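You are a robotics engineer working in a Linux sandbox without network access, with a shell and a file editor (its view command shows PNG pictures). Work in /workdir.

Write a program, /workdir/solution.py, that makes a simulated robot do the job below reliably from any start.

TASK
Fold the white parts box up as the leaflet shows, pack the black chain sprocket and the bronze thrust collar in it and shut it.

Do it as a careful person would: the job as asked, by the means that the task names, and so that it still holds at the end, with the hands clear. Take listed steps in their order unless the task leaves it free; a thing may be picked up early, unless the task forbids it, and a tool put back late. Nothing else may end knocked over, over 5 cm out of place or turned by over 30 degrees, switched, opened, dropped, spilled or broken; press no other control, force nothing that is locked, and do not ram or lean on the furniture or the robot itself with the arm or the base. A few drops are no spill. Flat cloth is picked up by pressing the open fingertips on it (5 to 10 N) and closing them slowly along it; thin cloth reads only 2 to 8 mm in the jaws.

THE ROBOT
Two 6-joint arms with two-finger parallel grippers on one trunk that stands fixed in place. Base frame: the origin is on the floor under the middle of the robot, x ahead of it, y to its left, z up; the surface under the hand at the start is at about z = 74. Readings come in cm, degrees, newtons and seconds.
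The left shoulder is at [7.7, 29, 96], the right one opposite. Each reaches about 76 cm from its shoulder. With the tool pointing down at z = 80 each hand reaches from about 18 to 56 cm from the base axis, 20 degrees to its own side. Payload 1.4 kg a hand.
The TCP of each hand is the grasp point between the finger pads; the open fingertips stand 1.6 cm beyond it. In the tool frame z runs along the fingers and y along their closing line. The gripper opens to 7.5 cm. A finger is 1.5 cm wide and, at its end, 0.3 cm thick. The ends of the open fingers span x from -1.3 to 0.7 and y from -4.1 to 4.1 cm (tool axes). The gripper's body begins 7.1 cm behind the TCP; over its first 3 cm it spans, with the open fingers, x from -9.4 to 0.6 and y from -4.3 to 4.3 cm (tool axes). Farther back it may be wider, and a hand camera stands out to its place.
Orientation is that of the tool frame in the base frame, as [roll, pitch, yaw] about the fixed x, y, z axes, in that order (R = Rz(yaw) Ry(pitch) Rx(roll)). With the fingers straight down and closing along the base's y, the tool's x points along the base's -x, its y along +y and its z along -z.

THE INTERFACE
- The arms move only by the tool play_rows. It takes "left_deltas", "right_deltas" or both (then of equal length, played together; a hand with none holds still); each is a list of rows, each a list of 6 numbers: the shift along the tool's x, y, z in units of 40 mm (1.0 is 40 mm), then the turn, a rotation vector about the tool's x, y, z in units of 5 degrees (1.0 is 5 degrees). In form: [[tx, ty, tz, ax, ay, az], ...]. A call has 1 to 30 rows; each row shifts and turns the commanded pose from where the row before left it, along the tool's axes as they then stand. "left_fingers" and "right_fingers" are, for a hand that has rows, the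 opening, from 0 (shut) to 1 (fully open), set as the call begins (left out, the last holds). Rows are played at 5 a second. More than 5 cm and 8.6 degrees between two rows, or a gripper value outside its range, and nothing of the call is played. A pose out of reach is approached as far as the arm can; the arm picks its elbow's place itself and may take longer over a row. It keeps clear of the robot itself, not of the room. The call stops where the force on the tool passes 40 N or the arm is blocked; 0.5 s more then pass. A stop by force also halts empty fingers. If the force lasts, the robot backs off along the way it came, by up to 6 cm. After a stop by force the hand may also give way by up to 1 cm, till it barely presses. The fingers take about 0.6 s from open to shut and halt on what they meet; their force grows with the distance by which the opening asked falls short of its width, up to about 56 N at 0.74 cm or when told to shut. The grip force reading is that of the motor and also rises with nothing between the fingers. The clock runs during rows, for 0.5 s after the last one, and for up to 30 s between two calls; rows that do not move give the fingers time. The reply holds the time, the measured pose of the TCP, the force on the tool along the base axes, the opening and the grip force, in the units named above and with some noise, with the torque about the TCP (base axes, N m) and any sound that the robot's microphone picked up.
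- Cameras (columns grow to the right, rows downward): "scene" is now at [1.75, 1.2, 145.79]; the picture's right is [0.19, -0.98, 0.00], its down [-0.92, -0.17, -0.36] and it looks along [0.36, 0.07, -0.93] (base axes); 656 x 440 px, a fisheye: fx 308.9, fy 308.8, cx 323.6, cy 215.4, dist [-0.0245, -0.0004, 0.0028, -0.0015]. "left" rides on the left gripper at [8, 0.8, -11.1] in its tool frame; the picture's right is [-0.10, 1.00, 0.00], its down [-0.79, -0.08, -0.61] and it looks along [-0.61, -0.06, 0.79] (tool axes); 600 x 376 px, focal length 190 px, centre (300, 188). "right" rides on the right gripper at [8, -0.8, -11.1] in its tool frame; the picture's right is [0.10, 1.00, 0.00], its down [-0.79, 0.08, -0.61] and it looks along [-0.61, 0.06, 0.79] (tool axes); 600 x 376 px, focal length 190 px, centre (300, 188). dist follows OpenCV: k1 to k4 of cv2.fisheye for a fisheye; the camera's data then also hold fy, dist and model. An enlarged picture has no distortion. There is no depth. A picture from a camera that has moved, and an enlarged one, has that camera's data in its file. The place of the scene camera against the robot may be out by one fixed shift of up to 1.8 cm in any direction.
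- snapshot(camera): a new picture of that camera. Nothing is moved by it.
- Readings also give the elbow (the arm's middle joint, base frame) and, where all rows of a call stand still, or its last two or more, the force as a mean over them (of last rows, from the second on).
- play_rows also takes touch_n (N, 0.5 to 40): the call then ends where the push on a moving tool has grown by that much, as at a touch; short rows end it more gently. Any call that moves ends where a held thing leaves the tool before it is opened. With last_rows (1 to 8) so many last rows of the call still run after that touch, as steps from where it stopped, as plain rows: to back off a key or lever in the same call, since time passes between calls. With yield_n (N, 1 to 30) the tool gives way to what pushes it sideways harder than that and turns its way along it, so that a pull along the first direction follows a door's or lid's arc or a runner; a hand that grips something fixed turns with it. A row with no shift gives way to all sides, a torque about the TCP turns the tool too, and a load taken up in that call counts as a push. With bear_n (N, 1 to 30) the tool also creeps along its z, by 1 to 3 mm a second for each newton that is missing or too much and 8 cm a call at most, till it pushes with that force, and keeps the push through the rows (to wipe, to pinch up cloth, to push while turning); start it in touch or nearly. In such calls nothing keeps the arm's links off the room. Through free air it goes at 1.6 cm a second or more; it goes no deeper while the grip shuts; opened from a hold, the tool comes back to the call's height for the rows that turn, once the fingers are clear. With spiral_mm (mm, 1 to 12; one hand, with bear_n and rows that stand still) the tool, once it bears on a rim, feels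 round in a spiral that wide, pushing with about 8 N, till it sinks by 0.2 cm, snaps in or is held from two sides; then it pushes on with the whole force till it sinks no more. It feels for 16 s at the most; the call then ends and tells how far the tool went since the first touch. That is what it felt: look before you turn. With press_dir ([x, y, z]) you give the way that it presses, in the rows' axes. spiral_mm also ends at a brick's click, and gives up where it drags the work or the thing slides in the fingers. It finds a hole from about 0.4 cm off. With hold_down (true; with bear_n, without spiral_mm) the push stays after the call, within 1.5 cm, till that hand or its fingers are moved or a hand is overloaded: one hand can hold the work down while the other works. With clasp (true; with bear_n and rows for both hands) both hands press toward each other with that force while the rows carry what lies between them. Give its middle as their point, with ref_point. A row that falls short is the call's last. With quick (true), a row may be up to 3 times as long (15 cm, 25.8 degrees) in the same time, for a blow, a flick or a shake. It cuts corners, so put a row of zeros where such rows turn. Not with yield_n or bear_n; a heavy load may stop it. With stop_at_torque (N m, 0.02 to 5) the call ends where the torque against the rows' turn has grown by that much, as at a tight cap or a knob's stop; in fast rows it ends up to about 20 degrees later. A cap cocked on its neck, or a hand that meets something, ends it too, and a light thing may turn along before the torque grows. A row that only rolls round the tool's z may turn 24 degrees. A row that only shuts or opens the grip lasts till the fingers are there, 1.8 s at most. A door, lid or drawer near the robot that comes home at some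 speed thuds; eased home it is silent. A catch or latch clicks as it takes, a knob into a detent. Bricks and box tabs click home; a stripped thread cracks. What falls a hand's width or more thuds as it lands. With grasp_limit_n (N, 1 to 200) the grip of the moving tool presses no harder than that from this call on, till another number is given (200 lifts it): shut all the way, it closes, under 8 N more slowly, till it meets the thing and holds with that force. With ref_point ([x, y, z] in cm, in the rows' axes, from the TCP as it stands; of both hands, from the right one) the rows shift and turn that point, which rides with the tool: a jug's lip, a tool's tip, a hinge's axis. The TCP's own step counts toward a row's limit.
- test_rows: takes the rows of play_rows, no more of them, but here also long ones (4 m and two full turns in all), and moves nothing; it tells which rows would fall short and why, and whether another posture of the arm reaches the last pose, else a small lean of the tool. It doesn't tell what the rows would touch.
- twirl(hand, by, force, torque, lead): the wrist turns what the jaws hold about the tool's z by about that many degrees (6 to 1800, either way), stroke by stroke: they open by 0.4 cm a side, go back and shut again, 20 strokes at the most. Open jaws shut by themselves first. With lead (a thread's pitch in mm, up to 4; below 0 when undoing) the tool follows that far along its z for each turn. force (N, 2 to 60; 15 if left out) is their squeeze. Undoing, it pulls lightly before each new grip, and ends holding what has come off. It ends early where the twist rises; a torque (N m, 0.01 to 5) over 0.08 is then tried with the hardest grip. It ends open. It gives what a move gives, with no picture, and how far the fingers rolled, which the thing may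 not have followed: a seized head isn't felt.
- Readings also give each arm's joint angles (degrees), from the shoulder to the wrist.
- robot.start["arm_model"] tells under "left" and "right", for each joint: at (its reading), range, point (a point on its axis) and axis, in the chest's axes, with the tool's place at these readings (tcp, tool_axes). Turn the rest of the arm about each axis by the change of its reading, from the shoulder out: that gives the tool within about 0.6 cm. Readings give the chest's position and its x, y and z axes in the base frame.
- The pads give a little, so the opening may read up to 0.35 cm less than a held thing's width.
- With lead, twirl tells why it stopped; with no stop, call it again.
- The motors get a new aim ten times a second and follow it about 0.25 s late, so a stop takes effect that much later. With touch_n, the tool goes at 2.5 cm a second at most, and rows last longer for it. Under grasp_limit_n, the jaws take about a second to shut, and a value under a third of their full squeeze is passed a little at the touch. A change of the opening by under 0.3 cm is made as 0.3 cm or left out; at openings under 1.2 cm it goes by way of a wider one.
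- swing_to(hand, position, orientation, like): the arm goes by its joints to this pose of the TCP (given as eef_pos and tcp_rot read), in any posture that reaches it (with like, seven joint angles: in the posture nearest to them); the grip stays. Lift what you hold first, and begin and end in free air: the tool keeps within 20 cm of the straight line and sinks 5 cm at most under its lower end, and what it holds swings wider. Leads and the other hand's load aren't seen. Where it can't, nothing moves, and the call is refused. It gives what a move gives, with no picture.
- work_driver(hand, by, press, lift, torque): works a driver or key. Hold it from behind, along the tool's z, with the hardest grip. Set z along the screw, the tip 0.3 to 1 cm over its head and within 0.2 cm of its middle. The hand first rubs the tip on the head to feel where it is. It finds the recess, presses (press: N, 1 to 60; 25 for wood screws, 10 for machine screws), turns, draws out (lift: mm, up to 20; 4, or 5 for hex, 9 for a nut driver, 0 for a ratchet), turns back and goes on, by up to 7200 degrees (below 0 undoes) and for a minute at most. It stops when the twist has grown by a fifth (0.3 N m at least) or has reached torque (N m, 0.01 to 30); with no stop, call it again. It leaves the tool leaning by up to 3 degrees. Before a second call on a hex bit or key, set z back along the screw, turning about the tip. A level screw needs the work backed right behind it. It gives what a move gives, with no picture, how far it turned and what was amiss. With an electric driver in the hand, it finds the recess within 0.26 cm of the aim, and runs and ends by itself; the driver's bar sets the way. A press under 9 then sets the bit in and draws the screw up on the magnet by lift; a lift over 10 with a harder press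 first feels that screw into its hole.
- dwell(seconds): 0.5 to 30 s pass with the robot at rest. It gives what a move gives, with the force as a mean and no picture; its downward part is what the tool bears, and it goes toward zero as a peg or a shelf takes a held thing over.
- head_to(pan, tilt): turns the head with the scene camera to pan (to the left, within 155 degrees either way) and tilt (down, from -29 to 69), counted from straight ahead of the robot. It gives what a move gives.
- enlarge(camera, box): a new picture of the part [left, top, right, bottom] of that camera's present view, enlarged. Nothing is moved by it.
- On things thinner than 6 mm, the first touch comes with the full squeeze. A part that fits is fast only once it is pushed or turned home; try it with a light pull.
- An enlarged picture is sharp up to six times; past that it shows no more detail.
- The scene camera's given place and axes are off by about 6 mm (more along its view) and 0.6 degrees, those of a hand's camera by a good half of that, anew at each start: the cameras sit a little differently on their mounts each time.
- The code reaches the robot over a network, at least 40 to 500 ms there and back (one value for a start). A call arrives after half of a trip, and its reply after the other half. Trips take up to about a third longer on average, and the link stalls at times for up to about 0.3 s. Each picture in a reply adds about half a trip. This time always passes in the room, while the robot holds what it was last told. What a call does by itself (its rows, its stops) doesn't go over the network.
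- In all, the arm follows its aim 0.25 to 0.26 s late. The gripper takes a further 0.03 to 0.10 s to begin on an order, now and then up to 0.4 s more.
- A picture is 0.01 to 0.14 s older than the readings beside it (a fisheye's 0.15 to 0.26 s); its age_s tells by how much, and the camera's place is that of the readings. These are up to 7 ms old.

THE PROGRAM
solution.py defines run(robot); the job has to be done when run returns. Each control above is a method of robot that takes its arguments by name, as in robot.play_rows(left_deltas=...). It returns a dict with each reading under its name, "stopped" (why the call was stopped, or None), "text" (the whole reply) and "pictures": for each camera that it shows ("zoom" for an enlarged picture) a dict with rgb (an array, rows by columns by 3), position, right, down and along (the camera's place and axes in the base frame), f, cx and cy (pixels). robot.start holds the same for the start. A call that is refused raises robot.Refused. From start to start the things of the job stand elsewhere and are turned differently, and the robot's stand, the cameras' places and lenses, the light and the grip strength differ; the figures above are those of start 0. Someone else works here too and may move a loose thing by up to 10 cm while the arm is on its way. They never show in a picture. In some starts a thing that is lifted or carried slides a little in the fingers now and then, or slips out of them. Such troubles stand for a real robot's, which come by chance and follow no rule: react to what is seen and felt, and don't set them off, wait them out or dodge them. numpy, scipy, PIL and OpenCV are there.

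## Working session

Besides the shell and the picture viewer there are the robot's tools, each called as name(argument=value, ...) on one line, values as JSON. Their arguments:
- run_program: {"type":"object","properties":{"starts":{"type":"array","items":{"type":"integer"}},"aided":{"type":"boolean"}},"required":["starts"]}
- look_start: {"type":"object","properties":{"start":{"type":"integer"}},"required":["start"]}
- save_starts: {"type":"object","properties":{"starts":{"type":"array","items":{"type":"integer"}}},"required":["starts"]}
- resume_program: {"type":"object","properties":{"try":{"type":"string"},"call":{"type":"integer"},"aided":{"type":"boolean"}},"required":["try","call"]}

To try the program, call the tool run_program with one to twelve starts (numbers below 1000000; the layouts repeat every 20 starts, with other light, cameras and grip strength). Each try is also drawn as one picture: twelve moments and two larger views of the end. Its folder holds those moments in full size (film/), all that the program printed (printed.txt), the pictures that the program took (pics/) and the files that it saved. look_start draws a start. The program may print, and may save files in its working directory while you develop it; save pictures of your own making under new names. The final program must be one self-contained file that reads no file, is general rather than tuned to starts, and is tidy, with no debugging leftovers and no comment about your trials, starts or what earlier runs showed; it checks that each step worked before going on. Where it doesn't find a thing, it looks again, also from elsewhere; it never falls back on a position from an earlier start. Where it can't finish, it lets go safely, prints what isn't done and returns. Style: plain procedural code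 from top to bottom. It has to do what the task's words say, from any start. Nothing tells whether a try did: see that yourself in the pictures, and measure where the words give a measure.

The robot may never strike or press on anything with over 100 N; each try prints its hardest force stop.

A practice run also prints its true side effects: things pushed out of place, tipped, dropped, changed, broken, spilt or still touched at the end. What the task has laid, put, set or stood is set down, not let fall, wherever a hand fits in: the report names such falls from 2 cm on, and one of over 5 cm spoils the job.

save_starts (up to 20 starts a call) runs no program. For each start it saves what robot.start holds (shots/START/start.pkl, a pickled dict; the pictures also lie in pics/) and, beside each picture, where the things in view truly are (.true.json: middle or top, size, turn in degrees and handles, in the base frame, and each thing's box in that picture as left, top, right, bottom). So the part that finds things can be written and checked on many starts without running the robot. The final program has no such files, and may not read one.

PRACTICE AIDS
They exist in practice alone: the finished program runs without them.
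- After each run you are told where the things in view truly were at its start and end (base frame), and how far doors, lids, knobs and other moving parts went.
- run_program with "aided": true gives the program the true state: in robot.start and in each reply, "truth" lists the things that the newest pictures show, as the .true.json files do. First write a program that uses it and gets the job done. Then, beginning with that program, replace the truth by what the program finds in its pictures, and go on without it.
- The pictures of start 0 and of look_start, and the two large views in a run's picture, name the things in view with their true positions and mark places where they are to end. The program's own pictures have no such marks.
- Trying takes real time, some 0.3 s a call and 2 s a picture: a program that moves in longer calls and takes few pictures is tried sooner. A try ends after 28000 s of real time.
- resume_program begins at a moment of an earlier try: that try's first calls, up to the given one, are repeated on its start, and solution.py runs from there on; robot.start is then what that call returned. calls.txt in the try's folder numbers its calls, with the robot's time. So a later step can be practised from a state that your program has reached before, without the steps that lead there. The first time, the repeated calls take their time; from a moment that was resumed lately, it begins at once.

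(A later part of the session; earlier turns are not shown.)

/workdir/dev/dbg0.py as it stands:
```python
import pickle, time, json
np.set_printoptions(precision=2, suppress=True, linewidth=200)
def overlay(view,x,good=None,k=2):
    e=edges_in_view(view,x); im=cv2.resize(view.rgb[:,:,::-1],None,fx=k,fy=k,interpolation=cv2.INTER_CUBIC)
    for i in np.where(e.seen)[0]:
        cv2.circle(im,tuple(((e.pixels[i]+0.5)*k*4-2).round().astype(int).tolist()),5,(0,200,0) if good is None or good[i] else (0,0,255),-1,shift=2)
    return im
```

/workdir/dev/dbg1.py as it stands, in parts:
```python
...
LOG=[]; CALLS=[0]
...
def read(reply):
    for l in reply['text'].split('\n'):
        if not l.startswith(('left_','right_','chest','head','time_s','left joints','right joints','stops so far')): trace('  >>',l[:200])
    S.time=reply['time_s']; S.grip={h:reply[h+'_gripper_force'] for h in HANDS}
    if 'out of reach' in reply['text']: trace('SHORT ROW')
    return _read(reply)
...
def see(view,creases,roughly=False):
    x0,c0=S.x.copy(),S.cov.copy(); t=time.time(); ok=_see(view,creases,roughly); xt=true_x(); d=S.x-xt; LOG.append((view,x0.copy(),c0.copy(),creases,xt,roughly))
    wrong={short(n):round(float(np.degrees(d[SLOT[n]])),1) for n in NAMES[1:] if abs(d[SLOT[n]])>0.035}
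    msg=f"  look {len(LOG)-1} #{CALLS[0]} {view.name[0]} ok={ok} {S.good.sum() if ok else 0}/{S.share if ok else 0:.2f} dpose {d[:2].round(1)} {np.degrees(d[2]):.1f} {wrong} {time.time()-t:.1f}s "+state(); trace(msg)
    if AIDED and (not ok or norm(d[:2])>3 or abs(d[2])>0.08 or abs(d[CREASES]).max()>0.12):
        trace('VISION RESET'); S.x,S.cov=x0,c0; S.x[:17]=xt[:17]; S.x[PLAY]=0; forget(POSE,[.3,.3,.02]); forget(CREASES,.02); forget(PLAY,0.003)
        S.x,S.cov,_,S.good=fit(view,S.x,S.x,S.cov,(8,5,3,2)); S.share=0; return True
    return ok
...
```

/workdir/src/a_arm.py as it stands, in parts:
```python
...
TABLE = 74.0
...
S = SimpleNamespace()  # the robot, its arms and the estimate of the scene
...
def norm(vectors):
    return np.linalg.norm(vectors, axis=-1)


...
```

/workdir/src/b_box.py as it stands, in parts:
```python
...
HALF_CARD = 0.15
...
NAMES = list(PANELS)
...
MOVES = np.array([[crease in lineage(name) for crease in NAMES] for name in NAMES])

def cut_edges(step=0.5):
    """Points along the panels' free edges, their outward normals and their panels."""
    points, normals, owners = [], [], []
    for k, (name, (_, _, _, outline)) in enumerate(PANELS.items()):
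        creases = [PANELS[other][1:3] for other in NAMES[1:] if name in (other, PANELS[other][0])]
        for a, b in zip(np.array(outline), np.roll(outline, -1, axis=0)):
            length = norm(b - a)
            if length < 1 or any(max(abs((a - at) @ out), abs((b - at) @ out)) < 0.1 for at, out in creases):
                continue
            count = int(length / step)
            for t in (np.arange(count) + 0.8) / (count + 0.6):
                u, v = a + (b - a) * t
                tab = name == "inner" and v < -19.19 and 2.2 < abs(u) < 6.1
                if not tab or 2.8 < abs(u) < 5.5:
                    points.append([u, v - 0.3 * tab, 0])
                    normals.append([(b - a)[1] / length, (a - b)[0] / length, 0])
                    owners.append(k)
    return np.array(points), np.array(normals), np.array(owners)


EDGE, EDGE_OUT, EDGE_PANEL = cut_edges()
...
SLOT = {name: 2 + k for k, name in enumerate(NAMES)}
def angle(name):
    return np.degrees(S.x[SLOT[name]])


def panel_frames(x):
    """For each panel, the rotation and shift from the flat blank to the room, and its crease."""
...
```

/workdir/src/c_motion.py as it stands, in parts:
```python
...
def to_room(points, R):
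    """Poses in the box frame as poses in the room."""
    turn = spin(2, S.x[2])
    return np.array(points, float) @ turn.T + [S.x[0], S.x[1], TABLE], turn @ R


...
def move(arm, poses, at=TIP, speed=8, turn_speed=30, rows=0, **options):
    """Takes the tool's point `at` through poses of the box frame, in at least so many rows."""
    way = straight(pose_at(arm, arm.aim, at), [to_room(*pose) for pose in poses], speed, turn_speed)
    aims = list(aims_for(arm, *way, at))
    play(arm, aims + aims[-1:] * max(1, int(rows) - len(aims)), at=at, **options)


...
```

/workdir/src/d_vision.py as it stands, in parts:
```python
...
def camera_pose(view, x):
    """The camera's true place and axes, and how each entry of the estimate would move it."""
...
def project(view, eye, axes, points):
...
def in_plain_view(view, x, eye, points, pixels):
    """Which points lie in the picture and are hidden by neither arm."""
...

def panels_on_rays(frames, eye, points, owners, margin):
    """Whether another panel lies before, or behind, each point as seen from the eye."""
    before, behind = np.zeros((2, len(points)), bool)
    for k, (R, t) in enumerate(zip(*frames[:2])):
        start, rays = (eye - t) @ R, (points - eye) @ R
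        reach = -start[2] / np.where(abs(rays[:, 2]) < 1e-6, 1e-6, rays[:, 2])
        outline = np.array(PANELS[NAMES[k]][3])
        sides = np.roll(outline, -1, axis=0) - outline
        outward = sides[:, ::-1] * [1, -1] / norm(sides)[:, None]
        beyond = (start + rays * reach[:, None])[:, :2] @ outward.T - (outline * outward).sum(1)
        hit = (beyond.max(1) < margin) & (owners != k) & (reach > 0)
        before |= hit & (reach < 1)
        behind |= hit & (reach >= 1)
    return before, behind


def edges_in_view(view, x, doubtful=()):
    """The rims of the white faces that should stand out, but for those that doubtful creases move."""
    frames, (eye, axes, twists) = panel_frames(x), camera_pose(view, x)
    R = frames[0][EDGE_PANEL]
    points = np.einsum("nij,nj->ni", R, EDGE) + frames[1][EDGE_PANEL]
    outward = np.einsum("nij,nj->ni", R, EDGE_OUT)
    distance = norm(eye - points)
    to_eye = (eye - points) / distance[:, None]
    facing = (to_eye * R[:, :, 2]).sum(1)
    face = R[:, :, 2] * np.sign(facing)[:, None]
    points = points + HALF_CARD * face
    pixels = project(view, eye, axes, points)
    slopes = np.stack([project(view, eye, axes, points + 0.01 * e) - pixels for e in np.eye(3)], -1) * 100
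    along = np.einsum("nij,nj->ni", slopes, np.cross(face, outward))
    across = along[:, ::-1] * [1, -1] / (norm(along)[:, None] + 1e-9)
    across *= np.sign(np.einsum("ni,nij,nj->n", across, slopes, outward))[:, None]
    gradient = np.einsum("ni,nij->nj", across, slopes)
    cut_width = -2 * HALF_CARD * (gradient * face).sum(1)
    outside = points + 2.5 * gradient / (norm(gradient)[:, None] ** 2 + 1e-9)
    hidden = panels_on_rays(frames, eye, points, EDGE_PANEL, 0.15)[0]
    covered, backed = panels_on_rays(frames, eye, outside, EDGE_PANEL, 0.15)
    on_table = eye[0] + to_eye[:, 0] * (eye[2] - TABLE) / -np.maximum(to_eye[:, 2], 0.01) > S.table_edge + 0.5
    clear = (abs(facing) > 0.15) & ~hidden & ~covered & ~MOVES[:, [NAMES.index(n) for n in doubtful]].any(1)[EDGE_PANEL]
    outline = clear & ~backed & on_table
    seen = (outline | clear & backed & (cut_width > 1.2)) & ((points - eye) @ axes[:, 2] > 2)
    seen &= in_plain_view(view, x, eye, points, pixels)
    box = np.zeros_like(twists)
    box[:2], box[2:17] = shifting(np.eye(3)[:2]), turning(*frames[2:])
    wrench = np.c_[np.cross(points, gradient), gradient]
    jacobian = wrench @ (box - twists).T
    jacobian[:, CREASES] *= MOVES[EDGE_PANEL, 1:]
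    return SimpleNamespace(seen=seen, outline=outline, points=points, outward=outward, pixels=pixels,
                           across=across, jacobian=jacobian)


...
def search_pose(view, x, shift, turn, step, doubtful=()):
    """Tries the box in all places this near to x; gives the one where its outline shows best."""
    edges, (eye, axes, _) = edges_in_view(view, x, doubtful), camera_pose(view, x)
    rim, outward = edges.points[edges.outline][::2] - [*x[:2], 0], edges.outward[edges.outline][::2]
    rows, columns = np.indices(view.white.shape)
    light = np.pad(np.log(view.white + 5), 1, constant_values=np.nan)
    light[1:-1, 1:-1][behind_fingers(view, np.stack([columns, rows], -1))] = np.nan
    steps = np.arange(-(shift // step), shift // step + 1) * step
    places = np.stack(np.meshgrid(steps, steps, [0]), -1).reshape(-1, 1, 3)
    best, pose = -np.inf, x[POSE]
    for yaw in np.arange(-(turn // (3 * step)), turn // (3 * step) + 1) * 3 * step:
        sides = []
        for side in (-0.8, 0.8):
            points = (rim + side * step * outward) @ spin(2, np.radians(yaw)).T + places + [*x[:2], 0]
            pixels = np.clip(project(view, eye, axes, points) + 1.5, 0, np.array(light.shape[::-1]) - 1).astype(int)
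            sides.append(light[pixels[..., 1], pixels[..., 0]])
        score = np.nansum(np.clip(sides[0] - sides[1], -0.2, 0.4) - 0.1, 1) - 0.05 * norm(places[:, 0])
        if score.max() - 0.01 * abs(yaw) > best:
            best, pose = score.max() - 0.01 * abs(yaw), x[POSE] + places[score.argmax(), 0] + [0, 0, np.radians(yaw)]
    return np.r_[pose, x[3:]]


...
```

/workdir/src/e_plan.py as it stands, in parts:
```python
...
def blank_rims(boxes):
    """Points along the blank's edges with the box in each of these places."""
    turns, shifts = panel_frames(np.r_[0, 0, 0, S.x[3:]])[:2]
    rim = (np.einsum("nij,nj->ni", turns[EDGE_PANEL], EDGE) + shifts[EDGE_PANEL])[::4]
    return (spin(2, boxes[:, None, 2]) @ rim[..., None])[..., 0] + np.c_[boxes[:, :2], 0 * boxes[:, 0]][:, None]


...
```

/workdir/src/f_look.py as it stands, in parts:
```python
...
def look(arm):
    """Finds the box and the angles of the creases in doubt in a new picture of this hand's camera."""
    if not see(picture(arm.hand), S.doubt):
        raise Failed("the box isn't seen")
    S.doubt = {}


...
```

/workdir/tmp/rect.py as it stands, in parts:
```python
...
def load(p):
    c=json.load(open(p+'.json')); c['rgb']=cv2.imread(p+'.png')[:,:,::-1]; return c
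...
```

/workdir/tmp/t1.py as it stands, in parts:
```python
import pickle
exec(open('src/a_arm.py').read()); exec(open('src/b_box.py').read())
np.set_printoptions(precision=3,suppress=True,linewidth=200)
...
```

View /workdir/tmp/a.png

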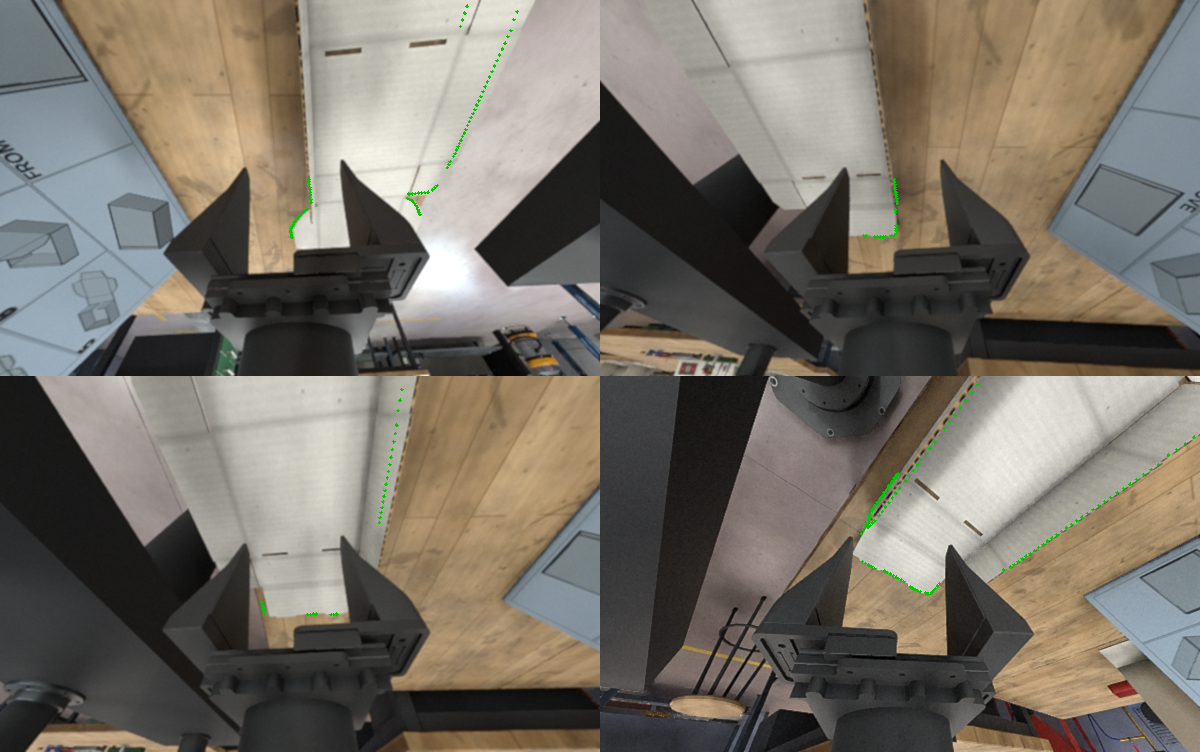

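```bash
cd /workdir && ls runs | tail -12 && ls runs/038_start0 && cat > tmp/slot.py <<'E'
import sys,json,pickle,glob,time
src=''.join(open(f).read() for f in sorted(glob.glob('src/[a-y]_*.py'))); exec(compile(src,'SRC','exec')); exec(open('dev/dbg0.py').read())
S.arms,LOG,S.table_edge=pickle.load(open('runs/038_start0/log.pkl','rb')); print(S.table_edge,len(LOG)); ims=[]
for k in range(1,12):
    v,x0,c0,cr,xt,ro=LOG[k]; S.x,S.cov=x0.copy(),c0.copy(); ok=see(v,cr,ro)
    if not ok or v.name=='scene': continue
    us,vs=np.arange(-9,9,.03),np.arange(-11,-4,.03)
    P=np.stack(np.meshgrid(us,vs,[0.3]),-1)[:,:,0]; eye,axes,_=camera_pose(v,S.x); px=project(v,eye,axes,to_room(P,np.eye(3))[0])
    im=cv2.remap(v.rgb[:,:,::-1],px.astype(np.float32),None,cv2.INTER_CUBIC)
    for u in range(-8,9): cv2.line(im,(int((u+9)/.03),0),(int((u+9)/.03),12),(0,0,255))
    for w in range(-10,-4): cv2.line(im,(0,int((w+11)/.03)),(12,int((w+11)/.03)),(0,0,255))
    g=im.min(2).astype(float); m=(g<0.7*np.median(g)).astype(np.uint8); n,l,st,c=cv2.connectedComponentsWithStats(m)
    print(k,[(np.r_[s[0],s[0]+s[2]]*.03-9).round(2).tolist()+(np.r_[s[1],s[1]+s[3]]*.03-11).round(2).tolist() for s in st[1:] if 600<s[4]<4000])
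    ims.append(im)
ims=ims[:8]; ims+=[ims[0]*0]*(len(ims)%2)
cv2.imwrite('tmp/a.png',np.vstack([np.hstack(ims[i:i+2]) for i in range(0,len(ims),2)]))
E
python3 tmp/slot.py
```

```text
036_start0
036_start14
036_start18
036_start3
036_start6
037_start0
037_start18
037_start3
037_start6
038_start0
038_start18
038_start3
calls.txt
ck_0.pkl
ck_1.pkl
ck_2.pkl
ck_3.pkl
ck_4.pkl
film
film.png
log.pkl
pics
printed.txt
solution.py
trace.txt
24.0 39
1 [[-5.94, -2.55, -7.22, -6.83]]
2 [[-5.88, -3.45, -7.19, -6.86], [2.58, 5.85, -7.22, -6.77]]
3 [[2.52, 5.91, -7.28, -6.77], [-5.97, -2.52, -7.22, -6.8]]
4 []
5 [[-6.03, -2.34, -7.25, -6.74], [2.4, 6.03, -7.28, -6.74]]
6 [[-8.01, -7.71, -11.0, -7.46], [6.72, 9.0, -11.0, -8.09], [2.31, 5.94, -7.34, -6.83], [-6.06, -2.43, -7.25, -6.8]]
7 [[-8.01, -7.68, -11.0, -7.34], [2.37, 6.03, -7.25, -6.71], [-6.03, -2.37, -7.22, -6.74], [2.01, 9.0, -4.91, -3.98]]
8 [[-4.11, -2.49, -11.0, -9.65], [-2.46, -1.38, -11.0, -8.99], [-1.5, -0.3, -11.0, -8.93], [-1.83, 2.64, -8.18, -3.98], [3.81, 4.83, -6.08, -4.73]]
9 [[-5.97, -2.4, -7.25, -6.83]]
10 [[-5.91, -2.37, -7.34, -6.95]]
11 [[2.4, 5.97, -7.25, -6.74], [-6.0, -2.37, -7.22, -6.77]]
```

View /workdir/tmp/a.png

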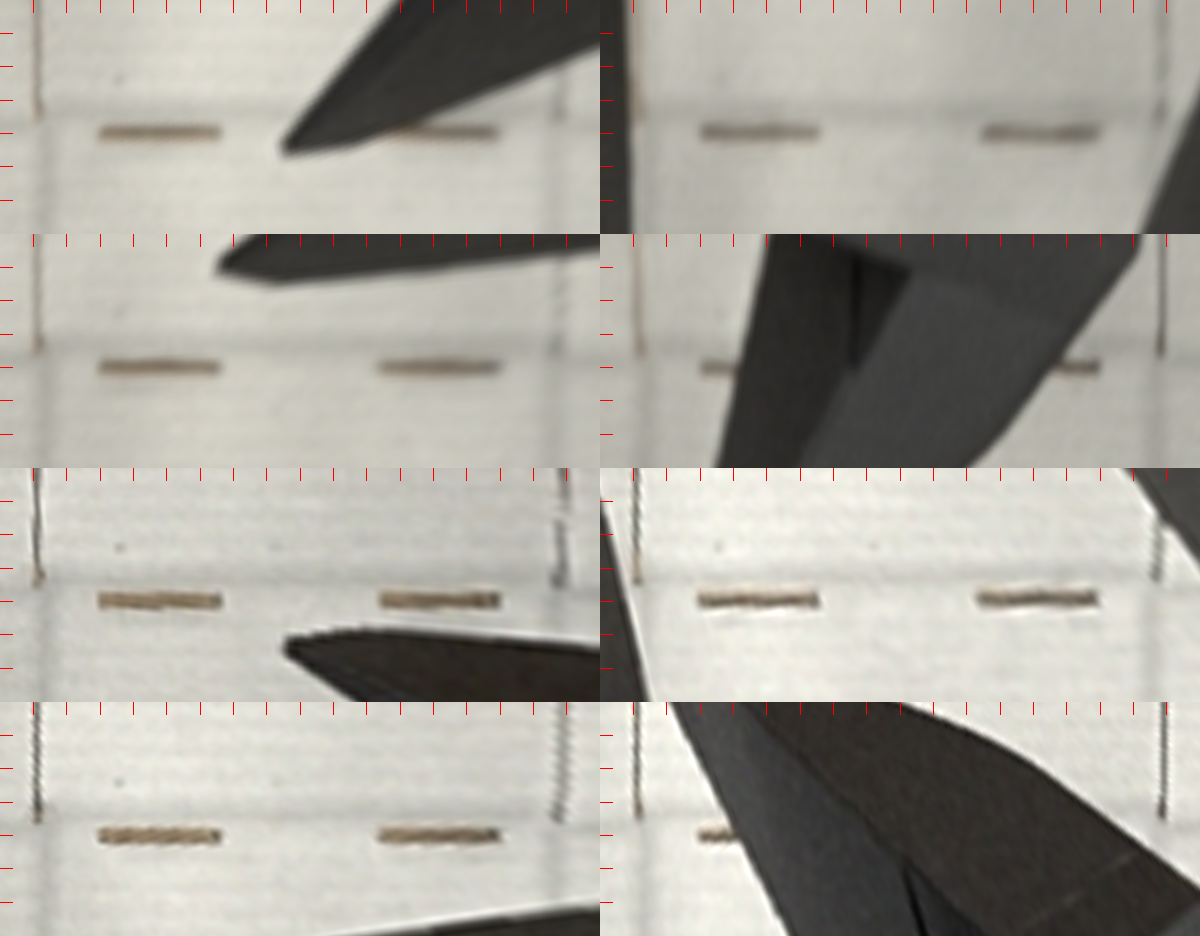

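```bash
cd /workdir && cat > tmp/v3.py <<'E'
# replay all logged looks: v3.py RUN...
import sys,json,pickle,glob,time
src=''.join(open(f).read() for f in sorted(glob.glob('src/[a-y]_*.py'))); exec(compile(src,'SRC','exec')); exec(open('dev/dbg0.py').read())
short=lambda n: n if isinstance(n,str) else n[0][0]+''.join('-+'[k>0] for k in n[1:])
for r in sys.argv[1:]:
  for f in sorted(glob.glob(f'runs/{r}*/log.pkl')):
    S.arms,LOG,S.table_edge=pickle.load(open(f,'rb')); print(f); 
    for k,(v,x0,c0,cr,xt,ro) in enumerate(LOG):
        if k<9 and '-a' not in sys.argv: continue
        S.x,S.cov=x0.copy(),c0.copy(); t=time.time(); ok=see(v,cr,ro); d=S.x-xt
        print(' ',k,v.name[0],ok,S.good.sum() if ok else 0,round(S.share,2) if ok else 0,'from',(x0-xt)[:2].round(1),np.degrees((x0-xt)[2]).round(),'to',d[:2].round(1),np.degrees(d[2]).round(1),'sd',np.sqrt(np.diag(S.cov)[:2]).round(1),{short(n):(round(angle(n)),round(np.degrees(xt[SLOT[n]]))) for n in NAMES[1:] if abs(d[SLOT[n]])>.04},f'{time.time()-t:.1f}s')
E
python3 tmp/v3.py 038_start0 038_start3 > tmp/old.txt
python3 - <<'E'
import re
p='src/b_box.py'; s=open(p).read()
s=s.replace('''def cut_edges(step=0.5):
    """Points along the panels' free edges, their outward normals and their panels."""
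    points, normals, owners = [], [], []
''','''def cut_edges(step=0.5):
    """Points along the floor's slots and both rims of all free edges, their outward normals and their panels."""
    points, normals = [], []
    for s in (-1, 1):
        points += [(s * u, -7 - 0.24 * t, HALF_CARD) for u in np.arange(2.8, 5.7, step) for t in (-1, 1)]
        normals += [(0, t, 0) for _ in np.arange(2.8, 5.7, step) for t in (-1, 1)]
        points += [(s * 4.2 - 1.8 * t, -7, HALF_CARD) for t in (-1, 1)] * 4
        normals += [(t, 0, 0) for t in (-1, 1)] * 4
    owners = [0] * len(points)
''')
s=s.replace('''                    points.append([u, v - 0.3 * tab, 0])
                    normals.append([(b - a)[1] / length, (a - b)[0] / length, 0])
                    owners.append(k)''','''                    points += [(u, v - 0.3 * tab, w) for w in (HALF_CARD, -HALF_CARD)]
                    normals += [((b - a)[1] / length, (a - b)[0] / length, 0)] * 2
                    owners += [k, k]''')
open(p,'w').write(s)
p='src/e_plan.py'; s=open(p).read()
s=s.replace("shifts[EDGE_PANEL])[::4]","shifts[EDGE_PANEL])[::8]")
open(p,'w').write(s)
p='src/d_vision.py'; s=open(p).read()
a=s.index('def edges_in_view'); b=s.index('    box = np.zeros_like(twists)')
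s=s[:a]+'''def edges_in_view(view, x, doubtful=()):
    """The rims that should show as steps from white to dark, but for those that doubtful creases move."""
    frames, (eye, axes, twists) = panel_frames(x), camera_pose(view, x)
    R = frames[0][EDGE_PANEL]
    points = np.einsum("nij,nj->ni", R, EDGE) + frames[1][EDGE_PANEL]
    outward, face = np.einsum("nij,nj->ni", R, EDGE_OUT), R[:, :, 2] * np.sign(EDGE[:, 2:])
    to_eye = (eye - points) / norm(eye - points)[:, None]
    face_on, cut_on = (to_eye * face).sum(1), (to_eye * outward).sum(1)
    darkward = outward * face_on[:, None] - face * cut_on[:, None]
    pixels = project(view, eye, axes, points)
    slopes = np.stack([project(view, eye, axes, points + 0.01 * e) - pixels for e in np.eye(3)], -1) * 100
    along = np.einsum("nij,nj->ni", slopes, np.cross(face, outward))
    across = along[:, ::-1] * [1, -1] / (norm(along)[:, None] + 1e-9)
    across *= np.sign(np.einsum("ni,nij,nj->n", across, slopes, darkward))[:, None]
    gradient = np.einsum("ni,nij->nj", across, slopes)
    cut_width = -2 * HALF_CARD * (gradient * face).sum(1)
    beside = 2.5 * gradient / (norm(gradient)[:, None] ** 2 + 1e-9)
    hidden = panels_on_rays(frames, eye, points, 0.15)[0]
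    covered, backed = panels_on_rays(frames, eye, points + beside, 0.15)
    white = (face_on > 0.15) | panels_on_rays(frames, eye, points - beside, -0.15)[1]
    on_table = eye[0] + to_eye[:, 0] * (eye[2] - TABLE) / -np.maximum(to_eye[:, 2], 0.01) > S.table_edge + 2
    clear = ~hidden & ~covered & ~MOVES[:, [NAMES.index(name) for name in doubtful]].any(1)[EDGE_PANEL]
    outline = clear & (face_on > 0.15) & ~backed & on_table
    seen = (outline | clear & white & (cut_width > 1.2)) & ((points - eye) @ axes[:, 2] > 2)
    seen &= in_plain_view(view, x, eye, points, pixels)
'''+s[b:]
s=s.replace("def panels_on_rays(frames, eye, points, owners, margin):","def panels_on_rays(frames, eye, points, margin):").replace("(owners != k)","(EDGE_PANEL != k)")
s=s.replace('"""Whether another panel lies before, or behind, each point as seen from the eye."""','"""Whether another panel lies before, or behind, each rim point as seen from the eye."""')
s=s.replace("rim, outward = edges.points[edges.outline][::2] - [*x[:2], 0], edges.outward[edges.outline][::2]","chosen = np.nonzero(edges.outline & (EDGE_PANEL > 0))[0][::2]\n    rim, outward = edges.points[chosen] - [*x[:2], 0], edges.outward[chosen]")
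open(p,'w').write(s)
E
python3 tmp/v3.py 038_start0 038_start3 > tmp/new.txt; paste -d'\n' tmp/old.txt tmp/new.txt | sed 's/  */ /g; s/\[ /[/g; s/ \]/]/g' | awk 'NR%2==1{a=$0;next}{print a; print "     NEW" substr($0,index($0,$3)-1)}' | cut -c1-150 | head -120
```

```text
runs/038_start0/log.pkl
     NEWruns/038_start0/log.pkl
 9 l True 106 0.99 from [0.8 0.1] 1.0 to [0.8 0.1] 0.6 sd [0.2 0.3] {} 0.1s
     NEW True 125 1.0 from [0.8 0.1] 1.0 to [0.8 0.2] 0.6 sd [0.2 0.3] {} 0.1s
 10 l True 102 0.98 from [0.2 1.] -0.0 to [0.6 0.5] 0.6 sd [0.3 0.4] {} 0.4s
     NEW True 109 1.0 from [0.2 1.] -0.0 to [0.7 0.3] 0.7 sd [0.3 0.3] {} 0.2s
 11 l True 137 1.0 from [0.6 0.5] 1.0 to [0.6 0.4] 0.6 sd [0.2 0.3] {} 0.1s
     NEW True 169 1.0 from [0.6 0.5] 1.0 to [0.6 0.4] 0.6 sd [0.2 0.3] {} 0.1s
 12 l True 135 1.0 from [0.7 0.1] 1.0 to [0.6 0.3] 0.5 sd [0.2 0.3] {} 0.2s
     NEW True 167 1.0 from [0.7 0.1] 1.0 to [0.6 0.3] 0.5 sd [0.2 0.3] {} 0.4s
 13 l True 98 0.8 from [0.6 0.3] 0.0 to [0.7 0.3] 0.4 sd [0.2 0.3] {} 0.1s
     NEW True 127 1.0 from [0.6 0.3] 0.0 to [0.7 0.4] 0.4 sd [0.2 0.3] {} 0.1s
 14 s True 238 1.0 from [1.2 0.3] 0.0 to [0.7 0.3] 0.2 sd [0.2 0.3] {} 0.7s
     NEW True 245 1.0 from [1.2 0.3] 0.0 to [0.7 0.3] 0.2 sd [0.2 0.3] {} 0.9s
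 15 l True 92 0.84 from [0.7 0.3] 0.0 to [0.7 0.3] 0.2 sd [0.2 0.3] {} 0.2s
     NEW True 117 0.97 from [0.7 0.3] 0.0 to [0.7 0.3] 0.2 sd [0.1 0.3] {} 0.3s
 16 l True 83 0.73 from [0.3 0.1] 1.0 to [0.7 0.3] 0.6 sd [0.2 0.3] {} 0.3s
     NEW True 114 0.95 from [0.3 0.1] 1.0 to [0.7 0.3] 0.6 sd [0.2 0.3] {} 0.7s
 17 l False 0 0 from [1.4 0.2] 2.0 to [1.4 0.2] 1.6 sd [0.8 0.8] {'s+': (86, 79)} 0.4s
     NEW True 89 1.0 from [1.4 0.2] 2.0 to [0.6 0.3] 0.5 sd [0.2 0.3] {} 0.8s
 18 s True 162 1.0 from [0.6 0.2] 1.0 to [0.7 0.2] 0.2 sd [0.2 0.2] {} 0.5s
     NEW True 190 1.0 from [0.6 0.2] 1.0 to [0.7 0.2] 0.1 sd [0.2 0.2] {} 0.7s
 19 l False 0 0 from [0.7 0.2] 0.0 to [0.7 0.2] 0.2 sd [0.2 0.2] {} 0.2s
     NEW True 89 0.92 from [0.7 0.2] 0.0 to [0.7 0.2] 0.2 sd [0.2 0.2] {} 0.2s
 20 l False 0 0 from [0. 0.1] 0.0 to [0. 0.1] 0.3 sd [0.2 0.3] {} 0.1s
     NEW False 0 0 from [0. 0.1] 0.0 to [0. 0.1] 0.3 sd [0.2 0.3] {} 0.1s
 21 l True 42 1.0 from [0.4 0.5] -2.0 to [0.6 0.1] -0.1 sd [0.3 1.8] {} 0.2s
     NEW True 69 1.0 from [0.4 0.5] -2.0 to [0.6 0.3] -0.1 sd [0.2 0.2] {} 0.2s
 22 l True 96 0.97 from [0.6 0.1] -0.0 to [0.6 0.2] -0.1 sd [0.2 0.3] {} 0.1s
     NEW True 99 0.96 from [0.6 0.1] -0.0 to [0.7 0.2] -0.2 sd [0.2 0.2] {} 0.1s
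 23 l True 98 0.98 from [0.6 0.2] -0.0 to [0.7 0.2] -0.2 sd [0.2 0.3] {} 0.2s
     NEW True 101 0.97 from [0.6 0.2] -0.0 to [0.8 0.2] -0.4 sd [0.2 0.2] {} 0.4s
 24 l True 113 0.97 from [0.2 0.5] -0.0 to [0.5 0.4] -0.1 sd [0.2 0.3] {} 0.3s
     NEW True 138 0.97 from [0.2 0.5] -0.0 to [0.5 0.3] -0.1 sd [0.2 0.2] {} 0.6s
 25 l True 91 0.96 from [0.5 0.4] -0.0 to [0.7 0.4] 0.1 sd [0.2 0.3] {} 0.4s
     NEW True 116 0.97 from [0.5 0.4] -0.0 to [0.7 0.3] 0.1 sd [0.2 0.2] {} 0.6s
 26 l True 77 0.97 from [0.5 0.4] 0.0 to [0.6 0.4] 0.1 sd [0.2 0.3] {} 0.5s
     NEW False 0 0 from [0.5 0.4] 0.0 to [0.5 0.4] 0.1 sd [0.8 0.8] {'s-': (94, 81)} 0.6s
 27 l True 70 0.86 from [0.5 0.5] 0.0 to [0.6 0.5] 0.1 sd [0.2 0.3] {'s-': (89, 83)} 0.5s
     NEW False 0 0 from [0.5 0.5] 0.0 to [0.5 0.5] 0.1 sd [0.8 0.8] {'s-': (99, 83)} 0.7s
 28 l True 117 0.89 from [0.6 0.5] 0.0 to [0.6 0.3] 0.1 sd [0.2 0.2] {'s-': (89, 83)} 0.1s
     NEW False 0 0 from [0.6 0.5] 0.0 to [0.6 0.5] 0.1 sd [0.2 0.3] {'s-': (89, 83)} 0.1s
 29 l True 108 0.87 from [0.5 -2.6] 3.0 to [0.6 0.2] 0.1 sd [0.2 0.2] {'s-': (89, 82)} 0.2s
     NEW True 165 0.99 from [0.5 -2.6] 3.0 to [0.5 0.2] 0.1 sd [0.2 0.2] {} 0.2s
 30 r False 0 0 from [0.6 0.2] 0.0 to [0.6 0.2] 0.1 sd [0.2 0.2] {'s-': (89, 82)} 0.1s
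     NEW True 122 0.95 from [0.6 0.2] 0.0 to [0.6 0.2] 0.2 sd [0.2 0.2] {} 0.1s
 31 r True 82 0.98 from [0.4 0.] 1.0 to [0.6 -0.] 0.3 sd [0.2 0.2] {} 0.4s
     NEW True 135 0.96 from [0.4 0.] 1.0 to [0.6 -0.] 0.2 sd [0.2 0.2] {} 0.6s
 32 r True 98 1.0 from [0.6 -0.] 0.0 to [0.5 0.] 0.4 sd [0.2 0.1] {} 0.1s
     NEW True 171 1.0 from [0.6 -0.] 0.0 to [0.5 0.] 0.4 sd [0.2 0.1] {} 0.1s
 33 s True 209 0.86 from [0.6 -0.1] 0.0 to [0.6 0.] 0.1 sd [0.1 0.1] {} 0.6s
     NEW True 287 0.84 from [0.6 -0.1] 0.0 to [0.7 0.] 0.2 sd [0.1 0.1] {} 0.7s
 34 r True 99 0.98 from [0.6 0.] 0.0 to [0.6 0.1] 0.2 sd [0.1 0.1] {} 0.2s
     NEW True 171 0.99 from [0.6 0.] 0.0 to [0.6 0.] 0.2 sd [0.1 0.1] {} 0.3s
 35 s True 209 0.86 from [0.6 -0.] 0.0 to [0.6 0.1] 0.2 sd [0.1 0.1] {} 0.6s
     NEW True 288 0.85 from [0.6 -0.] 0.0 to [0.6 0.1] 0.2 sd [0.1 0.1] {} 0.8s
 36 r True 99 0.99 from [0.6 0.1] 0.0 to [0.6 0.1] 0.2 sd [0.1 0.1] {} 0.2s
     NEW True 171 0.99 from [0.6 0.1] 0.0 to [0.6 0.1] 0.2 sd [0.1 0.1] {} 0.2s
 37 s True 209 0.86 from [0.6 -0.] 0.0 to [0.6 0.1] 0.2 sd [0.1 0.1] {} 0.5s
     NEW True 283 0.84 from [0.6 -0.] 0.0 to [0.6 0.1] 0.2 sd [0.1 0.1] {} 0.7s
 38 r True 100 0.99 from [0.6 0.1] 0.0 to [0.6 0.1] 0.2 sd [0.1 0.1] {} 0.2s
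     NEW True 171 0.99 from [0.6 0.1] 0.0 to [0.6 0.1] 0.2 sd [0.1 0.1] {} 0.3s
runs/038_start3/log.pkl
     NEWruns/038_start3/log.pkl
 9 l True 107 1.0 from [-0.4 0.5] 2.0 to [-0.5 0.6] 1.6 sd [0.2 0.3] {} 0.1s
     NEW True 139 1.0 from [-0.4 0.5] 2.0 to [-0.5 0.6] 1.6 sd [0.2 0.3] {} 0.1s
 10 l True 107 1.0 from [-0.9 0.] 1.0 to [-0.6 0.7] 1.1 sd [0.3 0.4] {} 0.2s
     NEW True 136 0.99 from [-0.9 0.] 1.0 to [-0.6 0.7] 1.1 sd [0.3 0.3] {} 0.2s
 11 l True 125 0.86 from [-0.6 0.7] 1.0 to [-0.7 0.8] 1.1 sd [0.2 0.3] {} 0.1s
     NEW True 155 0.88 from [-0.6 0.7] 1.0 to [-0.7 0.8] 1.1 sd [0.2 0.3] {} 0.1s
 12 l True 107 0.8 from [-0.6 0.4] 1.0 to [-0.7 0.7] 0.9 sd [0.3 0.3] {} 0.3s
     NEW True 139 0.85 from [-0.6 0.4] 1.0 to [-0.7 0.7] 0.9 sd [0.3 0.3] {} 0.3s
 13 l True 109 0.83 from [-0.5 -0.9] 1.0 to [-0.7 0.7] 1.0 sd [0.3 0.3] {} 0.2s
     NEW True 140 0.85 from [-0.5 -0.9] 1.0 to [-0.7 0.7] 1.0 sd [0.3 0.3] {} 0.3s
 14 l True 115 0.94 from [-0.7 0.7] 1.0 to [-0.7 0.8] 1.0 sd [0.2 0.3] {} 0.1s
     NEW True 134 1.0 from [-0.7 0.7] 1.0 to [-0.7 0.8] 1.0 sd [0.2 0.3] {} 0.1s
 15 l True 124 1.0 from [-0.6 0.8] 2.0 to [-0.8 1.] 1.7 sd [0.2 0.4] {'s+': (1, 3)} 0.2s
     NEW True 133 1.0 from [-0.6 0.8] 2.0 to [-0.8 1.] 1.7 sd [0.2 0.3] {'s+': (1, 3)} 0.4s
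 16 l True 124 1.0 from [-0.7 1.] 2.0 to [-0.9 1.] 1.3 sd [0.2 0.3] {} 0.3s
     NEW True 127 1.0 from [-0.7 1.] 2.0 to [-0.9 1.] 1.3 sd [0.2 0.3] {} 0.4s
 17 l True 125 1.0 from [0.4 1.1] 3.0 to [-0.7 1.] 1.7 sd [0.2 0.3] {} 0.2s
     NEW True 119 1.0 from [0.4 1.1] 3.0 to [-0.7 0.9] 1.7 sd [0.2 0.3] {} 0.5s
 18 l True 117 1.0 from [-0.9 0.8] 2.0 to [-0.6 0.9] 1.6 sd [0.2 0.4] {} 0.3s
     NEW True 116 1.0 from [-0.9 0.8] 2.0 to [-0.7 0.9] 1.6 sd [0.2 0.3] {} 0.8s
 19 l False 0 0 from [0.2 0.8] 3.0 to [0.2 0.8] 2.6 sd [0.8 0.8] {'s+': (86, 78)} 0.4s
     NEW True 85 1.0 from [0.2 0.8] 3.0 to [-0.8 0.9] 1.1 sd [0.2 0.3] {} 0.9s
 20 l False 0 0 from [0.4 0.1] 2.0 to [0.4 0.1] 1.7 sd [0.8 0.8] {'s+': (94, 81)} 0.4s
     NEW True 93 0.94 from [0.4 0.1] 2.0 to [-0.5 0.9] 1.0 sd [0.2 0.3] {} 0.7s
 21 l True 51 0.86 from [0.3 -0.] 2.0 to [-0.4 0.1] 0.9 sd [0.2 0.7] {'s+': (80, 83)} 0.4s
     NEW True 97 0.99 from [0.3 -0.] 2.0 to [-0.5 0.9] 1.2 sd [0.2 0.3] {} 0.8s
 22 s True 174 1.0 from [0.2 -0.1] 4.0 to [-0.6 0.6] 1.3 sd [0.2 0.2] {} 0.5s
     NEW True 197 0.99 from [0.2 -0.1] 4.0 to [-0.6 0.6] 1.3 sd [0.2 0.2] {} 1.0s
 23 l True 27 0.96 from [-0.6 0.6] 1.0 to [-0.5 0.6] 1.3 sd [0.1 0.2] {} 0.1s
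     NEW True 86 0.97 from [-0.6 0.6] 1.0 to [-0.5 0.6] 1.3 sd [0.1 0.2] {} 0.4s
 24 l True 21 1.0 from [-0.5 0.6] 1.0 to [-0.5 0.6] 1.3 sd [0.1 0.2] {} 0.1s
     NEW True 59 0.97 from [-0.5 0.6] 1.0 to [-0.5 0.6] 1.3 sd [0.1 0.2] {} 0.2s
 25 s True 172 1.0 from [-0.5 0.6] 1.0 to [-0.6 0.6] 1.3 sd [0.2 0.2] {} 0.1s
     NEW True 195 0.99 from [-0.5 0.6] 1.0 to [-0.6 0.6] 1.3 sd [0.2 0.2] {} 0.3s
 26 l True 23 1.0 from [-0.6 0.6] 1.0 to [-0.5 0.6] 1.4 sd [0.2 0.2] {} 0.1s
     NEW True 60 0.97 from [-0.6 0.6] 1.0 to [-0.6 0.6] 1.4 sd [0.1 0.2] {} 0.1s
 27 l False 0 0 from [1.2 -5.7] -28.0 to [1.2 -5.7] -27.7 sd [2.2 2.2] {'s+': (83, 77)} 0.2s
     NEW False 0 0 from [1.2 -5.7] -28.0 to [1.2 -5.7] -27.7 sd [2.2 2.2] {'s+': (83, 77)} 0.2s
 28 r False 0 0 from [0. 0.1] 0.0 to [0. 0.1] 0.0 sd [0.2 0.3] {} 0.1s
     NEW False 0 0 from [0. 0.1] 0.0 to [0. 0.1] 0.0 sd [0.2 0.3] {} 0.1s
 29 r False 0 0 from [-0.1 -1.1] -19.0 to [-0.1 -1.1] -19.0 sd [2.2 2.2] {} 0.2s
     NEW False 0 0 from [-0.1 -1.1] -19.0 to [-0.1 -1.1] -19.0 sd [2.2 2.2] {} 0.2s
 30 r True 61 0.94 from [-0.1 0.] 1.0 to [-0.2 0.] 0.7 sd [0.2 0.3] {} 0.1s
     NEW False 0 0 from [-0.1 0.] 1.0 to [-0.1 0.] 0.6 sd [0.2 0.3] {} 0.1s
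 31 r False 0 0 from [-0.3 -0.1] -20.0 to [-0.3 -0.1] -20.4 sd [2.2 2.2] {} 0.2s
     NEW False 0 0 from [-0.3 -0.1] -20.0 to [-0.3 -0.1] -20.4 sd [2.2 2.2] {} 0.2s
 32 r True 61 0.94 from [-0.2 0.] 1.0 to [-0.2 0.] 0.8 sd [0.2 0.2] {} 0.1s
     NEW False 0 0 from [-0.2 0.] 1.0 to [-0.2 0.] 0.7 sd [0.2 0.2] {} 0.1s
 33 r False 0 0 from [-0.4 -0.6] -14.0 to [-0.4 -0.6] -14.3 sd [2.2 2.2] {} 0.2s
     NEW False 0 0 from [-0.4 -0.6] -14.0 to [-0.4 -0.6] -14.3 sd [2.2 2.2] {} 0.2s
 34 r True 61 0.95 from [-0.1 0.] 1.0 to [-0.1 0.] 1.0 sd [0.2 0.3] {} 0.1s
     NEW False 0 0 from [-0.1 0.] 1.0 to [-0.1 0.] 0.9 sd [0.2 0.3] {} 0.1s
 35 r False 0 0 from [-0.3 -0.8] -15.0 to [-0.3 -0.8] -15.1 sd [2.2 2.2] {} 0.2s
     NEW False 0 0 from [-0.3 -0.8] -15.0 to [-0.3 -0.8] -15.1 sd [2.2 2.2] {} 0.2s
 36 r True 60 0.95 from [-0.1 -0.] 1.0 to [-0.1 0.] 0.8 sd [0.1 0.3] {} 0.1s
     NEW False 0 0 from [-0.1 -0.] 1.0 to [-0.1 -0.] 0.7 sd [0.2 0.3] {} 0.1s
```

```bash
cd /workdir && cat > tmp/v2.py <<'E'
# v2.py RUN start:look,start:look...  replay looks, overlay the last fit (green good, red not)
import sys,json,pickle,glob,time
src=''.join(open(f).read() for f in sorted(glob.glob('src/[a-y]_*.py'))); exec(compile(src,'SRC','exec')); exec(open('dev/dbg0.py').read())
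ims=[]; _fit=fit
def fit(*a):
    global LAST; LAST=_fit(*a); return LAST
for item in sys.argv[2].split(','):
    n,k=item.split(':'); S.arms,LOG,S.table_edge=pickle.load(open(glob.glob(f'runs/{int(sys.argv[1]):03d}_start{n}/log.pkl')[0],'rb'))
    v,x0,c0,cr,xt,ro=LOG[int(k)]; S.x,S.cov=x0.copy(),c0.copy(); ok=see(v,cr,ro); x,_,seen,good=LAST; d=x-xt
    print(item,ok,good.sum(),seen.sum(),cr,'start',(x0-xt)[:2].round(1),np.degrees((x0-xt)[2]).round(1),'end',d[:2].round(1),np.degrees(d[2]).round(1),{n:(round(np.degrees(x[SLOT[n]])),round(np.degrees(xt[SLOT[n]]))) for n in NAMES[1:] if abs(d[SLOT[n]])>.05})
    ims.append(overlay(v,x,good,1))
H=max(i.shape[0] for i in ims); ims=[cv2.copyMakeBorder(i[:,:600],0,H-i.shape[0],0,0,0) for i in ims]; ims+=[ims[0]*0]*(len(ims)%2)
cv2.imwrite('tmp/a.png',np.vstack([np.hstack(ims[i:i+2]) for i in range(0,len(ims),2)]))
E
python3 tmp/v2.py 38 0:20,0:26,0:27,0:28,3:28,3:30
```

```text
0:20 False 29 72 {} start [0.  0.1] 0.3 end [0.  0.1] 0.1 {}
0:26 False 102 150 {('side', -1): (0, np.float64(113.5135884834783))} start [0.5 0.4] 0.1 end [0.6 0.3] 0.1 {('side', -1): (88, 81)}
0:27 False 102 150 {('side', -1): (0, np.float64(119.18884084831146))} start [0.5 0.5] 0.1 end [0.6 0.4] 0.2 {('side', -1): (88, 83)}
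0:28 False 139 196 {} start [0.6 0.5] 0.1 end [0.6 0.3] 0.1 {('side', -1): (89, 83)}
3:28 False 28 77 {} start [0.  0.1] 0.0 end [-0.1  0.1] 0.1 {}
3:30 False 51 81 {} start [-0.1  0. ] 0.6 end [-0.2  0. ] 0.7 {}
```

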